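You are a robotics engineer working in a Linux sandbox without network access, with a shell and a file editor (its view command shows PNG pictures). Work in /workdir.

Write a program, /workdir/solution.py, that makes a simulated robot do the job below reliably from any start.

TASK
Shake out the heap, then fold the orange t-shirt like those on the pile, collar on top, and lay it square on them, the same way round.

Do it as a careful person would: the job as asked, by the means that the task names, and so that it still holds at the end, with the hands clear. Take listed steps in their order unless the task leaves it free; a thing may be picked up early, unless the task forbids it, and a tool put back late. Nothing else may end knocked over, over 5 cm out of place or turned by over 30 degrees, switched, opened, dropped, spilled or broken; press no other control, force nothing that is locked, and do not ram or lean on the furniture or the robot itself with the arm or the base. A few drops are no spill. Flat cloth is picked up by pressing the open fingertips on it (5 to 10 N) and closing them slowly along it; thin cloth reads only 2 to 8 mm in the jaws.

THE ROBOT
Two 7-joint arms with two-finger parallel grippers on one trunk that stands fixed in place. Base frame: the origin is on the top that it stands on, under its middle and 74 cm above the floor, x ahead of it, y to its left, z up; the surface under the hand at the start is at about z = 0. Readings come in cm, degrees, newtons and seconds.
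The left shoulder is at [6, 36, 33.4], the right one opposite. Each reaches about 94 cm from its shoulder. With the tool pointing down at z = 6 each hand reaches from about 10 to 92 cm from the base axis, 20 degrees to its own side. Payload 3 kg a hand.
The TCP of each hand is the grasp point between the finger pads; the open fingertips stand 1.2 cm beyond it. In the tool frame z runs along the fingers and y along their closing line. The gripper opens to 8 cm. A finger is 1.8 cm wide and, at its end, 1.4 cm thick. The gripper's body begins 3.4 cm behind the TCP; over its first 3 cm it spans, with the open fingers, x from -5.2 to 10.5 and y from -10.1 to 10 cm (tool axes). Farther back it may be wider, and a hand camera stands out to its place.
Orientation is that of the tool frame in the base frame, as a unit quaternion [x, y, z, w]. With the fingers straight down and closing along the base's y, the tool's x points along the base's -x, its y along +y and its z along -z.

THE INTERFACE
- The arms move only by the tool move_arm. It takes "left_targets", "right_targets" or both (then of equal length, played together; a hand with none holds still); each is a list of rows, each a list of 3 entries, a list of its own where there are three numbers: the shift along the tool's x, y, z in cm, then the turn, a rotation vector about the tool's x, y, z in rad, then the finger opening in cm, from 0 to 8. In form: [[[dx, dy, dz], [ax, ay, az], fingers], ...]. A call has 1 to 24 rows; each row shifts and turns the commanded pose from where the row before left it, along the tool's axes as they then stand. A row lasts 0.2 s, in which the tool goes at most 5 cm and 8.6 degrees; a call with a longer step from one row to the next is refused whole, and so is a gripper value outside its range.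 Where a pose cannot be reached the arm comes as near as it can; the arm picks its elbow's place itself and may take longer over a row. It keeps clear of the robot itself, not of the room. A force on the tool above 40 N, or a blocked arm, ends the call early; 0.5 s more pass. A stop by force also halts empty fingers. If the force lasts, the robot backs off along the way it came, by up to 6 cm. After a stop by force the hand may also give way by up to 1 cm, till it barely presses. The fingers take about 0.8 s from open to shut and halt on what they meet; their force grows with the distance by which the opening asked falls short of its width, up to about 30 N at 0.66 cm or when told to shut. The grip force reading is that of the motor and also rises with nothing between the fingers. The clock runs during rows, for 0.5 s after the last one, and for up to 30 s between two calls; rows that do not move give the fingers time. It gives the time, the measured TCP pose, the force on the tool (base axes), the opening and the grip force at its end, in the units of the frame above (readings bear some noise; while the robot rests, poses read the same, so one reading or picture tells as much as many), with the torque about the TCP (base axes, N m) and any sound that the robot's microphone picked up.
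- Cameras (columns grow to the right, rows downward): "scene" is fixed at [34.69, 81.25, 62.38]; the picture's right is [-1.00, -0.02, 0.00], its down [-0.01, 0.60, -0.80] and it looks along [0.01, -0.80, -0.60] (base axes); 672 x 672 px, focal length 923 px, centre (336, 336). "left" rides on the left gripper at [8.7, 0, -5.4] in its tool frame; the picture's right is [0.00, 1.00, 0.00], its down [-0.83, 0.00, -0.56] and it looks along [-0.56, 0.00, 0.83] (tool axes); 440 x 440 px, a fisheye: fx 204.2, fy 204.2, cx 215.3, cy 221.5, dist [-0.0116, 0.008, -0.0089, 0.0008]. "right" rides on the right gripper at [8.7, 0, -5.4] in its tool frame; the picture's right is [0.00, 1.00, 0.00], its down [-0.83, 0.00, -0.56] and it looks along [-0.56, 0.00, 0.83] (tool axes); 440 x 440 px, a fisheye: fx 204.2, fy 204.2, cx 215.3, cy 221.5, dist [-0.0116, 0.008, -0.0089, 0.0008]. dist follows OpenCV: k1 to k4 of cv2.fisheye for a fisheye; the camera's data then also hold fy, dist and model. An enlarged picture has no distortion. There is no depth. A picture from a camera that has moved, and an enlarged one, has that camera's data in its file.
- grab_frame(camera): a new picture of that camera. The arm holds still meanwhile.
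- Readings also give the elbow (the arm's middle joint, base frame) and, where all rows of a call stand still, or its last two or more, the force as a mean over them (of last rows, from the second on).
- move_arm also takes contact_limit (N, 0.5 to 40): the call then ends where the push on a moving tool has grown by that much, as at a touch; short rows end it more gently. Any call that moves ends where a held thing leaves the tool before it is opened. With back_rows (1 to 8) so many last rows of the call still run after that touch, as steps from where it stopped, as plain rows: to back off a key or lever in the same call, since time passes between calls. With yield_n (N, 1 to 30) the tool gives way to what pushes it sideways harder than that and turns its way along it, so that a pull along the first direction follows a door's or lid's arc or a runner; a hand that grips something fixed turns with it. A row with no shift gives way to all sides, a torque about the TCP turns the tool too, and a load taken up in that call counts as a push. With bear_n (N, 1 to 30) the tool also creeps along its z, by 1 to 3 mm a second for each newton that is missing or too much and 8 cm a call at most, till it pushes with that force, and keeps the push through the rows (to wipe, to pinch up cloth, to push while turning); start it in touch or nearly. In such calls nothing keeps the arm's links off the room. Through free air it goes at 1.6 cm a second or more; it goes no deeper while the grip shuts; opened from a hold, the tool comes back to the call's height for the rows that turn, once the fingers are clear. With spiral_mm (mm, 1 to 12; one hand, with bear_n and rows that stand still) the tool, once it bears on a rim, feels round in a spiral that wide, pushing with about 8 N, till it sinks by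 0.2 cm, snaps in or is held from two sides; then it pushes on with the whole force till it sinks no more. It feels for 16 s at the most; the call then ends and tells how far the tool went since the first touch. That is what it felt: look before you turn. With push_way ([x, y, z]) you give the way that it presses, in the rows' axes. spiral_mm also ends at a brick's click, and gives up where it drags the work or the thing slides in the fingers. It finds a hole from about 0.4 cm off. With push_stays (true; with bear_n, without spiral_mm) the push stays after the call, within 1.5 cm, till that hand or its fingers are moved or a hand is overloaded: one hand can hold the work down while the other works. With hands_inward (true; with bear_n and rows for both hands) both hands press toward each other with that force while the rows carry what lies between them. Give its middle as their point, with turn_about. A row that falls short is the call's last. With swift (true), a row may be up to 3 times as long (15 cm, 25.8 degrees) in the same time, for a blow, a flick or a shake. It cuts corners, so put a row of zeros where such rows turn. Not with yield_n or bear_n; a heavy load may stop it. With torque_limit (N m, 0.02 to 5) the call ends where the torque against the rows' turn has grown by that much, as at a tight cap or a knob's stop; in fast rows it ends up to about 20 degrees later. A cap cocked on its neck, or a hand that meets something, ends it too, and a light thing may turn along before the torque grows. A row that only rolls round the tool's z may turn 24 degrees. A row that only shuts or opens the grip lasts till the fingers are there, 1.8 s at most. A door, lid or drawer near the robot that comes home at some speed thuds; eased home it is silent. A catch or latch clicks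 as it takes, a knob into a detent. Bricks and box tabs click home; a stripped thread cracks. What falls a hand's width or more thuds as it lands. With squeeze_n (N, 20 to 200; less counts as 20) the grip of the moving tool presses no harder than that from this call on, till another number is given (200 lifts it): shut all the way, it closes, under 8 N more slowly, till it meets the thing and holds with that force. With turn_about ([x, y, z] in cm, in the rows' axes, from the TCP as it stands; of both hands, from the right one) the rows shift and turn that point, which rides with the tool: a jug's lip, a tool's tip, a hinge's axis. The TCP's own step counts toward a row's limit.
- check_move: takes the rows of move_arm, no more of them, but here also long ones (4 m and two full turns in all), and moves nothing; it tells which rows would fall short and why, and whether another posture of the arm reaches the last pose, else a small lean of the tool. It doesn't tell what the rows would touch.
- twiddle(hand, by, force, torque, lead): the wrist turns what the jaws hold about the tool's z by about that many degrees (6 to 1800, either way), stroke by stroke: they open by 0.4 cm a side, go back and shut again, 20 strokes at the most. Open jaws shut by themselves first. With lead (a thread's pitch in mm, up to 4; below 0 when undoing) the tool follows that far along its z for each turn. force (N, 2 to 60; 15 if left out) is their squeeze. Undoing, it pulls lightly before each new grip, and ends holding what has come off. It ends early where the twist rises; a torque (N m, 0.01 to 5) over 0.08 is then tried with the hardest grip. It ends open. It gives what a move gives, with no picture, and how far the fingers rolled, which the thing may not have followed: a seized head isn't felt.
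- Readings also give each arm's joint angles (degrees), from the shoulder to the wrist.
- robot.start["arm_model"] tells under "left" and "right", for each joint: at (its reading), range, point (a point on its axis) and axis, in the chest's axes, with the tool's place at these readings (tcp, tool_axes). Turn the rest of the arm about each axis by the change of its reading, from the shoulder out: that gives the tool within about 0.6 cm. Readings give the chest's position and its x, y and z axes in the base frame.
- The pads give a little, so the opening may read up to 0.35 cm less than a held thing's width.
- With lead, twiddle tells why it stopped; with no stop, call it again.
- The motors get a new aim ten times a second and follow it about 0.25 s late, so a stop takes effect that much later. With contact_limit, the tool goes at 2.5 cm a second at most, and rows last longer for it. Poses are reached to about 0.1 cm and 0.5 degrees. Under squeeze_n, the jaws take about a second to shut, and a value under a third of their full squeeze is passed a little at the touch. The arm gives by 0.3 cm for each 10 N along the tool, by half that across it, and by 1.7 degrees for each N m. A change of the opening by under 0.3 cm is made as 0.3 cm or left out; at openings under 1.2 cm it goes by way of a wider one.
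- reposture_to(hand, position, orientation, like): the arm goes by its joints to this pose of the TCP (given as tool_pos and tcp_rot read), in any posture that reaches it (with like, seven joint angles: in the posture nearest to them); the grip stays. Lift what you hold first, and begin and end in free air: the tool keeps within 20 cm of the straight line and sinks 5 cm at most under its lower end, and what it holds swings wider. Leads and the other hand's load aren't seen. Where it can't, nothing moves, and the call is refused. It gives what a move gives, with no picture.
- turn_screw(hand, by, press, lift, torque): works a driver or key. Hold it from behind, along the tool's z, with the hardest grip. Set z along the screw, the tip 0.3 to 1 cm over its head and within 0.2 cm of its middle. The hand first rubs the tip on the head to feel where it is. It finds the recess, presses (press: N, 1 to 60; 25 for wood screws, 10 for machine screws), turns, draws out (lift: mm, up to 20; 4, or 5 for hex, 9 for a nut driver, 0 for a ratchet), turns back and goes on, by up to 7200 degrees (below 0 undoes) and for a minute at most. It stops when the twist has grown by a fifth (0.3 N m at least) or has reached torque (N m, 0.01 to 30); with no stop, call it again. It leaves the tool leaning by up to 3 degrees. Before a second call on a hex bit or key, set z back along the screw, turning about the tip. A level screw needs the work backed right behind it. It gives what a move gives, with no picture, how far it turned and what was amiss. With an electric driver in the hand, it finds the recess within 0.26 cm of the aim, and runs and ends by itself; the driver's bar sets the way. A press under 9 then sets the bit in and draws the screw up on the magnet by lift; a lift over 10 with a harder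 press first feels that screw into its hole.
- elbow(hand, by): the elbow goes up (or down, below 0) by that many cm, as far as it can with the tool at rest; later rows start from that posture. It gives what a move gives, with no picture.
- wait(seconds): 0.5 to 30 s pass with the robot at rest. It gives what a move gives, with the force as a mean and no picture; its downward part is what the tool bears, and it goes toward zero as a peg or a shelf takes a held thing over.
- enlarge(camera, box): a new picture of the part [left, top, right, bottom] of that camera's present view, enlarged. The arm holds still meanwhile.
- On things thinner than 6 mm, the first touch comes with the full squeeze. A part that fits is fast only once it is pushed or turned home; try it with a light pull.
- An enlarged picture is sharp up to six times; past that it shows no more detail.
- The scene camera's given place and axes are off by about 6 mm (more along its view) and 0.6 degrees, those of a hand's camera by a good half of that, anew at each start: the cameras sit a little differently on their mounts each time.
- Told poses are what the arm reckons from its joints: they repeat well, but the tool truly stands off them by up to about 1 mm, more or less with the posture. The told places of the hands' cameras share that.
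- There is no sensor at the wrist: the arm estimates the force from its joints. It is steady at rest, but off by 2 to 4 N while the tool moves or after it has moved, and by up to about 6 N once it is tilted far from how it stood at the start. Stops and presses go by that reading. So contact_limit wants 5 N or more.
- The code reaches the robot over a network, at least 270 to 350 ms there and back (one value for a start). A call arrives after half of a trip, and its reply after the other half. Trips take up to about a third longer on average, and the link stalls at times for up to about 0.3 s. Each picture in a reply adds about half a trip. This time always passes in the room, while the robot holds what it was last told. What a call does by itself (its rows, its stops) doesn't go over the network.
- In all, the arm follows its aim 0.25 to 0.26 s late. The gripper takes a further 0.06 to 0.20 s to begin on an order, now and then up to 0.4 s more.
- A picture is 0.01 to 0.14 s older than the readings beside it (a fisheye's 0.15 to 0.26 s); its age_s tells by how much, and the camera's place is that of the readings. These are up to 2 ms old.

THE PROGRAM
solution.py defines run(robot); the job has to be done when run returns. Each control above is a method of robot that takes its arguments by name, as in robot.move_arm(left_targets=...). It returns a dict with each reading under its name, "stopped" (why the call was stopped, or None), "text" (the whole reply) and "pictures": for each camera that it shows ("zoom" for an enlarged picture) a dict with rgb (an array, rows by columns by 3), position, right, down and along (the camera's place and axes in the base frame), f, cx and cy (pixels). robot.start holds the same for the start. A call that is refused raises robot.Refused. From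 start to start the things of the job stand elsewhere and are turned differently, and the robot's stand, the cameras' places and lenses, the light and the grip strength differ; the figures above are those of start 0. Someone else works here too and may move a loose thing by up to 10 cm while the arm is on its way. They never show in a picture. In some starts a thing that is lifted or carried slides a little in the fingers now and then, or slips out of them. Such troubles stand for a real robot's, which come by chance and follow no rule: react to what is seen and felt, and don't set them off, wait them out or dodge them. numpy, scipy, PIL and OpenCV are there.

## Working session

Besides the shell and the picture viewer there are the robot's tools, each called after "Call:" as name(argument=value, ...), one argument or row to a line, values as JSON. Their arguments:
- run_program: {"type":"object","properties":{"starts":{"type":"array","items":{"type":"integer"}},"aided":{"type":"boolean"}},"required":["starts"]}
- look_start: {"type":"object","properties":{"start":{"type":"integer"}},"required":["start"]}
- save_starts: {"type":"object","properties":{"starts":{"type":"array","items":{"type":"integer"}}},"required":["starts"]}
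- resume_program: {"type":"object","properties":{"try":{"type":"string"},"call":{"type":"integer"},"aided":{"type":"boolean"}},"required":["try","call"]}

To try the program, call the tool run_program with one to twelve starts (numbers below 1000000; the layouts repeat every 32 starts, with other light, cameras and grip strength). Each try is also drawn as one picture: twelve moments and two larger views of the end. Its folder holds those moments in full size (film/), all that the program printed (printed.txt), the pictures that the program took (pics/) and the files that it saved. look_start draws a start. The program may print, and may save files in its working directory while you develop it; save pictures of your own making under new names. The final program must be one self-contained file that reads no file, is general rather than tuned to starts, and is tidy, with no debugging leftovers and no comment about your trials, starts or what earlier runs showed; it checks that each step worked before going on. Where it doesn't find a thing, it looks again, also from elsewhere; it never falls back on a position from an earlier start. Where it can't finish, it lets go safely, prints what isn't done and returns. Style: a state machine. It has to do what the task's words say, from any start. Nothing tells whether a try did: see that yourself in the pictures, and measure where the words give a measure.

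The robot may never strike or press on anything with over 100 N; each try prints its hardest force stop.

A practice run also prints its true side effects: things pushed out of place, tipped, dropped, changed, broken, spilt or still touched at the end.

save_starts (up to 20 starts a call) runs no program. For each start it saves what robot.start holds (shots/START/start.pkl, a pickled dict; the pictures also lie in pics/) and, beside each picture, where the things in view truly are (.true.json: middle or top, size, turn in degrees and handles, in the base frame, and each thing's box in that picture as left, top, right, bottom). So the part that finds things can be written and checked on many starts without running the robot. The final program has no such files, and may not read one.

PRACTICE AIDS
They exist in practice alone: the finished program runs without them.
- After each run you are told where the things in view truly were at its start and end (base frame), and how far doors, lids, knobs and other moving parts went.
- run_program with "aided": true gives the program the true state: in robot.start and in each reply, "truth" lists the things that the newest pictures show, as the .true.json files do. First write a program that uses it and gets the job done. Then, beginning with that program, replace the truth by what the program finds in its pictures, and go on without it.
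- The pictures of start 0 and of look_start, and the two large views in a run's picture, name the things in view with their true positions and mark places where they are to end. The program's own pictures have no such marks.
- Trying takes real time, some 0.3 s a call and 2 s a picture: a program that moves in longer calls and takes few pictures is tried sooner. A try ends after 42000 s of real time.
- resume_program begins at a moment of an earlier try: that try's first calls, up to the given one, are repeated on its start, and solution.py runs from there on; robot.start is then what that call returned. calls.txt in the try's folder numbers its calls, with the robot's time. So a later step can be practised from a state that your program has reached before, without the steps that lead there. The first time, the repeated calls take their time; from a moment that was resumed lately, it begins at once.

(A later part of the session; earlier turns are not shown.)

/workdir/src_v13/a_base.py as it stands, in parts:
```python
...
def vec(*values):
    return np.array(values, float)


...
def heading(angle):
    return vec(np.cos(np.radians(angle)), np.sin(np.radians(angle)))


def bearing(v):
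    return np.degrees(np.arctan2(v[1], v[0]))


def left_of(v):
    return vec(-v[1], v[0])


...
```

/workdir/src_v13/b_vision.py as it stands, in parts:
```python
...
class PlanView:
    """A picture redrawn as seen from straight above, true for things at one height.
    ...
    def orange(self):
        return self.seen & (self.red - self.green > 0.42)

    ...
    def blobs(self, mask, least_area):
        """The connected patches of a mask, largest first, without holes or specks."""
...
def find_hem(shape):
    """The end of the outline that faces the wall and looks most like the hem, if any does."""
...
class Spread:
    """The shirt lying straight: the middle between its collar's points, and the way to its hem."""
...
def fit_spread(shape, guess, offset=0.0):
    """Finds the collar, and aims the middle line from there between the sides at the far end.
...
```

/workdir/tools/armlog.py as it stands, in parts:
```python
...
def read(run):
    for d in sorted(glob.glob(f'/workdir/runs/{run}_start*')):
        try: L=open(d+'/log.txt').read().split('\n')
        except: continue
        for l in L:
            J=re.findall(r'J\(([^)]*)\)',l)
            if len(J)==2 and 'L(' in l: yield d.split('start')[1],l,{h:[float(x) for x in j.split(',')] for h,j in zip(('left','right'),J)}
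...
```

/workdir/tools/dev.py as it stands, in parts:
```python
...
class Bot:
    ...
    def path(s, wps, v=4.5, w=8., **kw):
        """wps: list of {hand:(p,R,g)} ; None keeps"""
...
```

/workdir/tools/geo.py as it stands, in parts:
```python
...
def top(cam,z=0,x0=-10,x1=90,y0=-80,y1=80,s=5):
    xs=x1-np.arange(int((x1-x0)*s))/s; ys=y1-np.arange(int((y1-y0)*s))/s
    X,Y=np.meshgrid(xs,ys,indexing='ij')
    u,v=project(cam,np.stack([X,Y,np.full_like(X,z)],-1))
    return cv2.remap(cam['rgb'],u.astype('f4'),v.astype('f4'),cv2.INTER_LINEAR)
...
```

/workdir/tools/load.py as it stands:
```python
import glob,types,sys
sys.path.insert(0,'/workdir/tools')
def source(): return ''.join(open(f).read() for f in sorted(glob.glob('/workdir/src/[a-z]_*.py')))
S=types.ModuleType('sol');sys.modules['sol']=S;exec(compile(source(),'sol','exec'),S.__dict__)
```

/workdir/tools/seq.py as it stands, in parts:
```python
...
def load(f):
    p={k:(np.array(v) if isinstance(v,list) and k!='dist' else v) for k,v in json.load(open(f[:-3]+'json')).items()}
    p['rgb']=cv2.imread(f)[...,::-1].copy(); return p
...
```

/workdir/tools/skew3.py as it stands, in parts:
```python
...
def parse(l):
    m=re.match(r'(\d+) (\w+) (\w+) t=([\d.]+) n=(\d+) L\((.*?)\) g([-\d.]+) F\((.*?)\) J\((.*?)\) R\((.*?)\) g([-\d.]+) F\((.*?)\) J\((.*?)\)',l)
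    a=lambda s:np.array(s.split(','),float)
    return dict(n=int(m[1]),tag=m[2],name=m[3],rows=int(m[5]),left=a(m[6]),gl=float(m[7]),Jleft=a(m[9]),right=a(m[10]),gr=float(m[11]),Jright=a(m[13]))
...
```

```bash
cd /workdir && grep -n "enlarge" runs/035_start609/calls.txt | tr '\n' ';' ; echo; ls runs/035_start615/pics/*.png | xargs -n1 basename | tr '\n' ' '; echo; cat tools/geo.py | head -50; cat tools/seq.py | head -20
```

```text
9:9 12.1 s enlarge;25:25 50.5 s enlarge;44:44 96.7 s enlarge;66:66 144.9 s enlarge;80:80 179.3 s enlarge;91:91 216.2 s enlarge;110:110 264.9 s enlarge;130:130 315.8 s enlarge;139:139 339.2 s enlarge;165:165 407.8 s enlarge;185:185 462.6 s enlarge;203:203 506.1 s enlarge;222:222 551.9 s enlarge;238:238 594.7 s enlarge;259:259 653.6 s enlarge;282:282 703.2 s enlarge;294:294 728.3 s enlarge;314:314 782.1 s enlarge;332:332 820.7 s enlarge;348:348 861.9 s enlarge;372:372 916.2 s enlarge;388:388 954.2 s enlarge;404:404 990.1 s enlarge;421:421 1028.7 s enlarge;435:435 1056.0 s enlarge;454:454 1098.7 s enlarge;468:468 1142.4 s enlarge;481:481 1174.6 s enlarge;499:499 1216.5 s enlarge;512:512 1246.5 s enlarge;526:526 1279.5 s enlarge;544:544 1329.2 s enlarge;
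000_left.png 000_right.png 000_scene.png 007_left.png 008_right.png 010_right.png 014_left.png 015_zoom.png 036_left.png 037_zoom.png 060_left.png 061_zoom.png 082_left.png 083_zoom.png 100_left.png 101_zoom.png 114_left.png 115_zoom.png 134_right.png 138_left.png 139_zoom.png 160_right.png 161_zoom.png 181_right.png 182_zoom.png 
import numpy as np, cv2
def project(cam,P):
    P=np.asarray(P,float)-np.asarray(cam['position'])
    x=P@np.asarray(cam['right']);y=P@np.asarray(cam['down']);z=P@np.asarray(cam['along'])
    if cam.get('model')=='fisheye':
        r=np.hypot(x,y)+1e-9;th=np.arctan2(r,z);k=cam['dist'];t2=th*th
        d=th*(1+t2*(k[0]+t2*(k[1]+t2*(k[2]+t2*k[3]))))
        u=cam['cx']+cam['f']*d*x/r;v=cam['cy']+cam['fy']*d*y/r
        bad=th>1.12
    else:
        u=cam['cx']+cam['f']*x/z;v=cam['cy']+cam['f']*y/z;bad=z<=0
    return np.where(bad,-1000,u),np.where(bad,-1000,v)
def top(cam,z=0,x0=-10,x1=90,y0=-80,y1=80,s=5):
    xs=x1-np.arange(int((x1-x0)*s))/s; ys=y1-np.arange(int((y1-y0)*s))/s
    X,Y=np.meshgrid(xs,ys,indexing='ij')
    u,v=project(cam,np.stack([X,Y,np.full_like(X,z)],-1))
    return cv2.remap(cam['rgb'],u.astype('f4'),v.astype('f4'),cv2.INTER_LINEAR)
def grid(im,x0=-10,x1=90,y0=-80,y1=80,s=5,step=10):
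    im=im.copy()
    for x in range(int(np.ceil(x0/step))*step,int(x1)+1,step):
        r=int((x1-x)*s);cv2.line(im,(0,r),(12,r),(255,255,0),1);cv2.putText(im,str(x),(14,r+4),0,0.4,(255,255,0),1)
        for y in range(int(np.ceil(y0/step))*step,int(y1)+1,step):
            cv2.drawMarker(im,(int((y1-y)*s),r),(255,255,0),cv2.MARKER_CROSS,5)
    for y in range(int(np.ceil(y0/step))*step,int(y1)+1,step):
        c=int((y1-y)*s);cv2.putText(im,str(y),(c-8,12),0,0.4,(255,255,0),1)
    return im
# seq.py RUNDIR [from to] s= per= : every zoom picture of a final-build try, from above
import sys,glob,json,numpy as np,cv2
sys.path.insert(0,'/workdir/tools')
from geo import top
opt=dict(a.split('=') for a in sys.argv[1:] if '=' in a); s=float(opt.get('s',5)); per=int(opt.get('per',5))
args=[a for a in sys.argv[1:] if '=' not in a]
def load(f):
    p={k:(np.array(v) if isinstance(v,list) and k!='dist' else v) for k,v in json.load(open(f[:-3]+'json')).items()}
    p['rgb']=cv2.imread(f)[...,::-1].copy(); return p
if __name__=='__main__':
    ims=[]; lo,hi=(int(args[1]),int(args[2])) if args[1:] else (0,999)
    for f in sorted(glob.glob(f'/workdir/runs/{args[0]}/pics/*_zoom.png')):
        n=int(f.split('/')[-1][:3])
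        if not lo<=n<=hi: continue
        p=load(f); ray=p['along']+p['right']*(p['rgb'].shape[1]/2-p['cx'])/p['f']+p['down']*(p['rgb'].shape[0]/2-p['cy'])/p['f']
        c=p['position']+ray*(1-p['position'][2])/ray[2]; h=float(opt.get('h',28))
        im=top(p,1.0,c[0]-h,c[0]+h,c[1]-h,c[1]+h,s)[:int(2*h*s)-1,:int(2*h*s)-1].copy()
        cv2.putText(im,f'{n} ({c[0]:.0f},{c[1]:.0f})',(3,16),0,.55,(255,255,0),2); ims.append(im)
    while len(ims)>per and len(ims)%per: ims.append(0*ims[0])
    out=np.vstack([np.hstack(ims[i:i+per]) for i in range(0,len(ims),per)])
```

```bash
cd /workdir && cat > /tmp/chk.py <<'EOF'
import sys,glob,numpy as np,cv2
sys.path.insert(0,'/workdir/tools')
from geo import top
from seq import load
from load import S
d='/workdir/runs/035_start609'
col=S.PlanView(load(d+'/pics/000_right.png'),0,(22,48,-10,50)).table_colour
for n in (87,292,451,468,486,500,520):
    p=load(f'{d}/pics/{n:03d}_zoom.png'); v=S.PlanView(p,0.6,(2,75,-60,55),col); sh=v.blobs(v.orange(),100)[0]
    y=sh.centre[1]
    sp=S.fit_spread(sh,S.Spread(np.array([10.,y]),S.vec(1,0)),0)
    print(n,'area %.2f'%(sh.area/S.SHIRT_AREA),'len %.1f'%sp.length,'collar shows',sp.collar_shows,'bearing %.1f'%S.bearing(sp.down),'hem',S.find_hem(sh) is not None)
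ims=[]
for f in ('008_right','010_right','134_right','182_zoom'):
    p=load(f'/workdir/runs/035_start615/pics/{f}.png')
    im=top(p,4.0,22,62,-60,-14,8).copy()
    for (x,y,yaw),cc in (((42.3,-34.1,-104),(255,255,255)),((43.3,-33.0,-95),(255,255,0))):
        fw=S.heading(yaw+90); l=S.left_of(fw)
        pts=np.array([[x,y]+a*11.45*fw+b*9.45*l for a,b in ((1,1),(1,-1),(-1,-1),(-1,1))])
        cv2.polylines(im,[np.int32(np.c_[(-14-pts[:,1])*8,(62-pts[:,0])*8])],True,cc,1)
    cv2.putText(im,f,(3,16),0,.55,(255,255,0),2); ims.append(im)
cv2.imwrite('/workdir/viz/pile615.png',np.hstack(ims)[...,::-1])
EOF
python3 /tmp/chk.py; sed -n 372,440p runs/035_start609/calls.txt | cut -c1-90 | awk '{printf "%s | ", $0} END {print ""}'
```

```text
87 area 0.98 len 43.4 collar shows True bearing 0.2 hem True
292 area 0.96 len 42.7 collar shows True bearing 0.0 hem True
451 area 0.86 len 43.3 collar shows False bearing -0.1 hem False
468 area 0.83 len 43.1 collar shows False bearing -0.2 hem False
486 area 0.82 len 42.9 collar shows False bearing 0.6 hem False
500 area 0.82 len 42.7 collar shows False bearing 0.4 hem False
520 area 0.74 len 44.2 collar shows False bearing -3.8 hem False
372 916.2 s enlarge | 373 920.8 s move_arm | 374 923.2 s reposture_to | 375 925.8 s move_arm | 376 928.1 s move_arm | 377 930.3 s move_arm | 378 932.8 s move_arm | 379 933.8 s move_arm | 380 938.0 s move_arm | 381 940.5 s move_arm | 382 943.9 s move_arm | 383 946.7 s move_arm | 384 949.0 s move_arm | 385 950.3 s move_arm | 386 953.2 s move_arm | 387 953.6 s grab_frame | 388 954.2 s enlarge | 389 958.3 s move_arm | 390 960.2 s move_arm | 391 962.5 s move_arm | 392 964.9 s move_arm | 393 966.0 s move_arm | 394 969.7 s move_arm | 395 972.2 s move_arm | 396 975.5 s move_arm | 397 978.2 s move_arm | 398 980.5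 s move_arm | 399 981.9 s move_arm | 400 983.4 s reposture_to | 401 987.0 s move_arm | 402 989.1 s reposture_to | 403 989.5 s grab_frame | 404 990.1 s enlarge | 405 994.5 s move_arm | 406 996.5 s move_arm | 407 998.7 s move_arm | 408 1001.0 s move_arm | 409 1003.4 s move_arm | 410 1004.5 s move_arm | 411 1008.1 s move_arm | 412 1009.7 s reposture_to | 413 1012.2 s move_arm | 414 1015.5 s move_arm | 415 1018.2 s move_arm | 416 1020.5 s move_arm | 417 1021.8 s move_arm | 418 1025.4 s move_arm | 419 1027.7 s reposture_to | 420 1028.1 s grab_frame | 421 1028.7 s enlarge | 422 1032.8 s move_arm | 423 1034.6 s reposture_to | 424 1036.1 s reposture_to | 425 1038.0 s move_arm | 426 1040.2 s move_arm | 427 1042.5 s move_arm | 428 1045.0 s move_arm | 429 1046.0 s move_arm | 430 1048.6 s move_arm | 431 1049.8 s move_arm | 432 1053.3 s move_arm | 433 1055.0 s reposture_to | 434 1055.4 s grab_frame | 435 1056.0 s enlarge | 436 1062.6 s move_arm | 437 1064.2 s reposture_to | 438 1066.6 s reposture_to | 439 1068.1 s reposture_to | 440 1069.7 s reposture_to | 
```

View /workdir/viz/pile615.png

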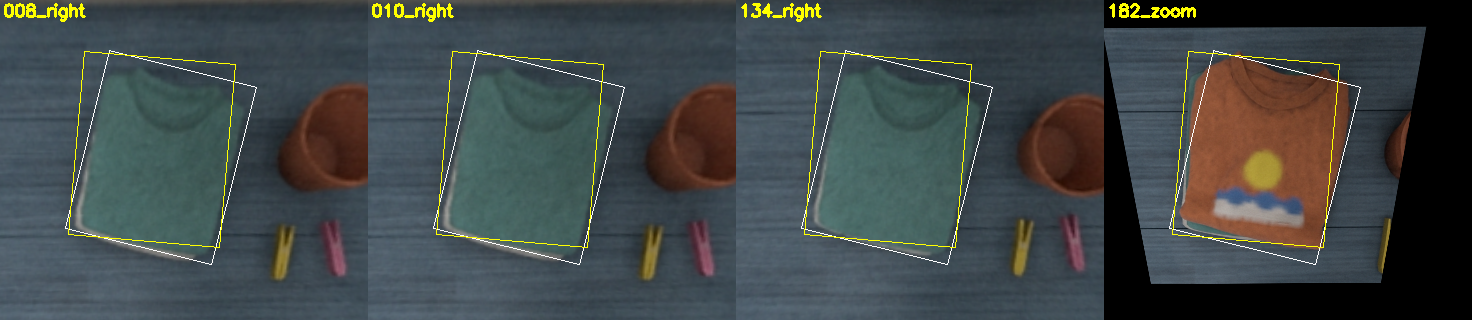

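```bash
cd /workdir && cat > /tmp/chk2.py <<'EOF'
import sys,numpy as np,cv2
sys.path.insert(0,'/workdir/tools')
from geo import top
from seq import load
from load import S
ims=[]
for f in ('134_right','161_zoom','182_zoom'):
    p=load(f'/workdir/runs/035_start615/pics/{f}.png')
    im=top(p,4.0,24,60,-52,-16,12).copy()
    for (x,y,yaw),cc in (((42.3,-34.1,-104),(255,255,255)),((43.3,-33.0,-95),(255,255,0))):
        fw=S.heading(yaw+90); l=S.left_of(fw)
        pts=np.array([[x,y]+a*11.45*fw+b*9.45*l for a,b in ((1,1),(1,-1),(-1,-1),(-1,1))])
        cv2.polylines(im,[np.int32(np.c_[(-16-pts[:,1])*12,(60-pts[:,0])*12])],True,cc,1)
    cv2.putText(im,f,(3,16),0,.55,(255,255,0),2); ims.append(im)
cv2.imwrite('/workdir/viz/pile615b.png',np.hstack(ims)[...,::-1])
EOF
python3 /tmp/chk2.py; cmp solution.py solution_v13.py && python3 -c "import ast;ast.parse(open('solution.py').read());print('ok')"; grep -n "^import\|^from" solution.py
```

```text
ok
5:from contextlib import suppress
6:from dataclasses import dataclass, field, replace
7:from functools import reduce
8:from itertools import permutations, product, takewhile
10:import cv2
11:import numpy as np
12:from scipy import ndimage
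13:from scipy.spatial.distance import cdist
14:from scipy.spatial.transform import Rotation
```

View /workdir/viz/pile615b.png

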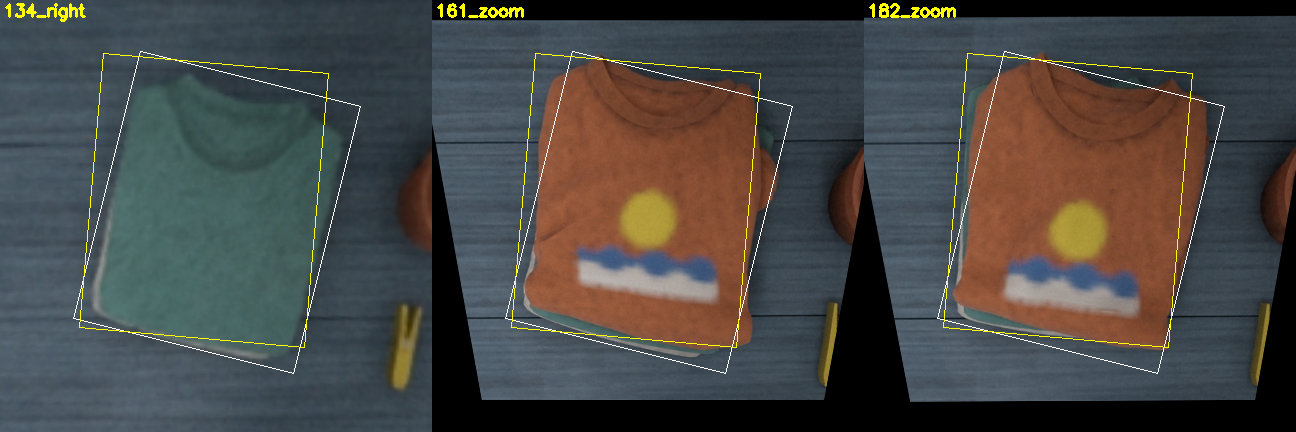

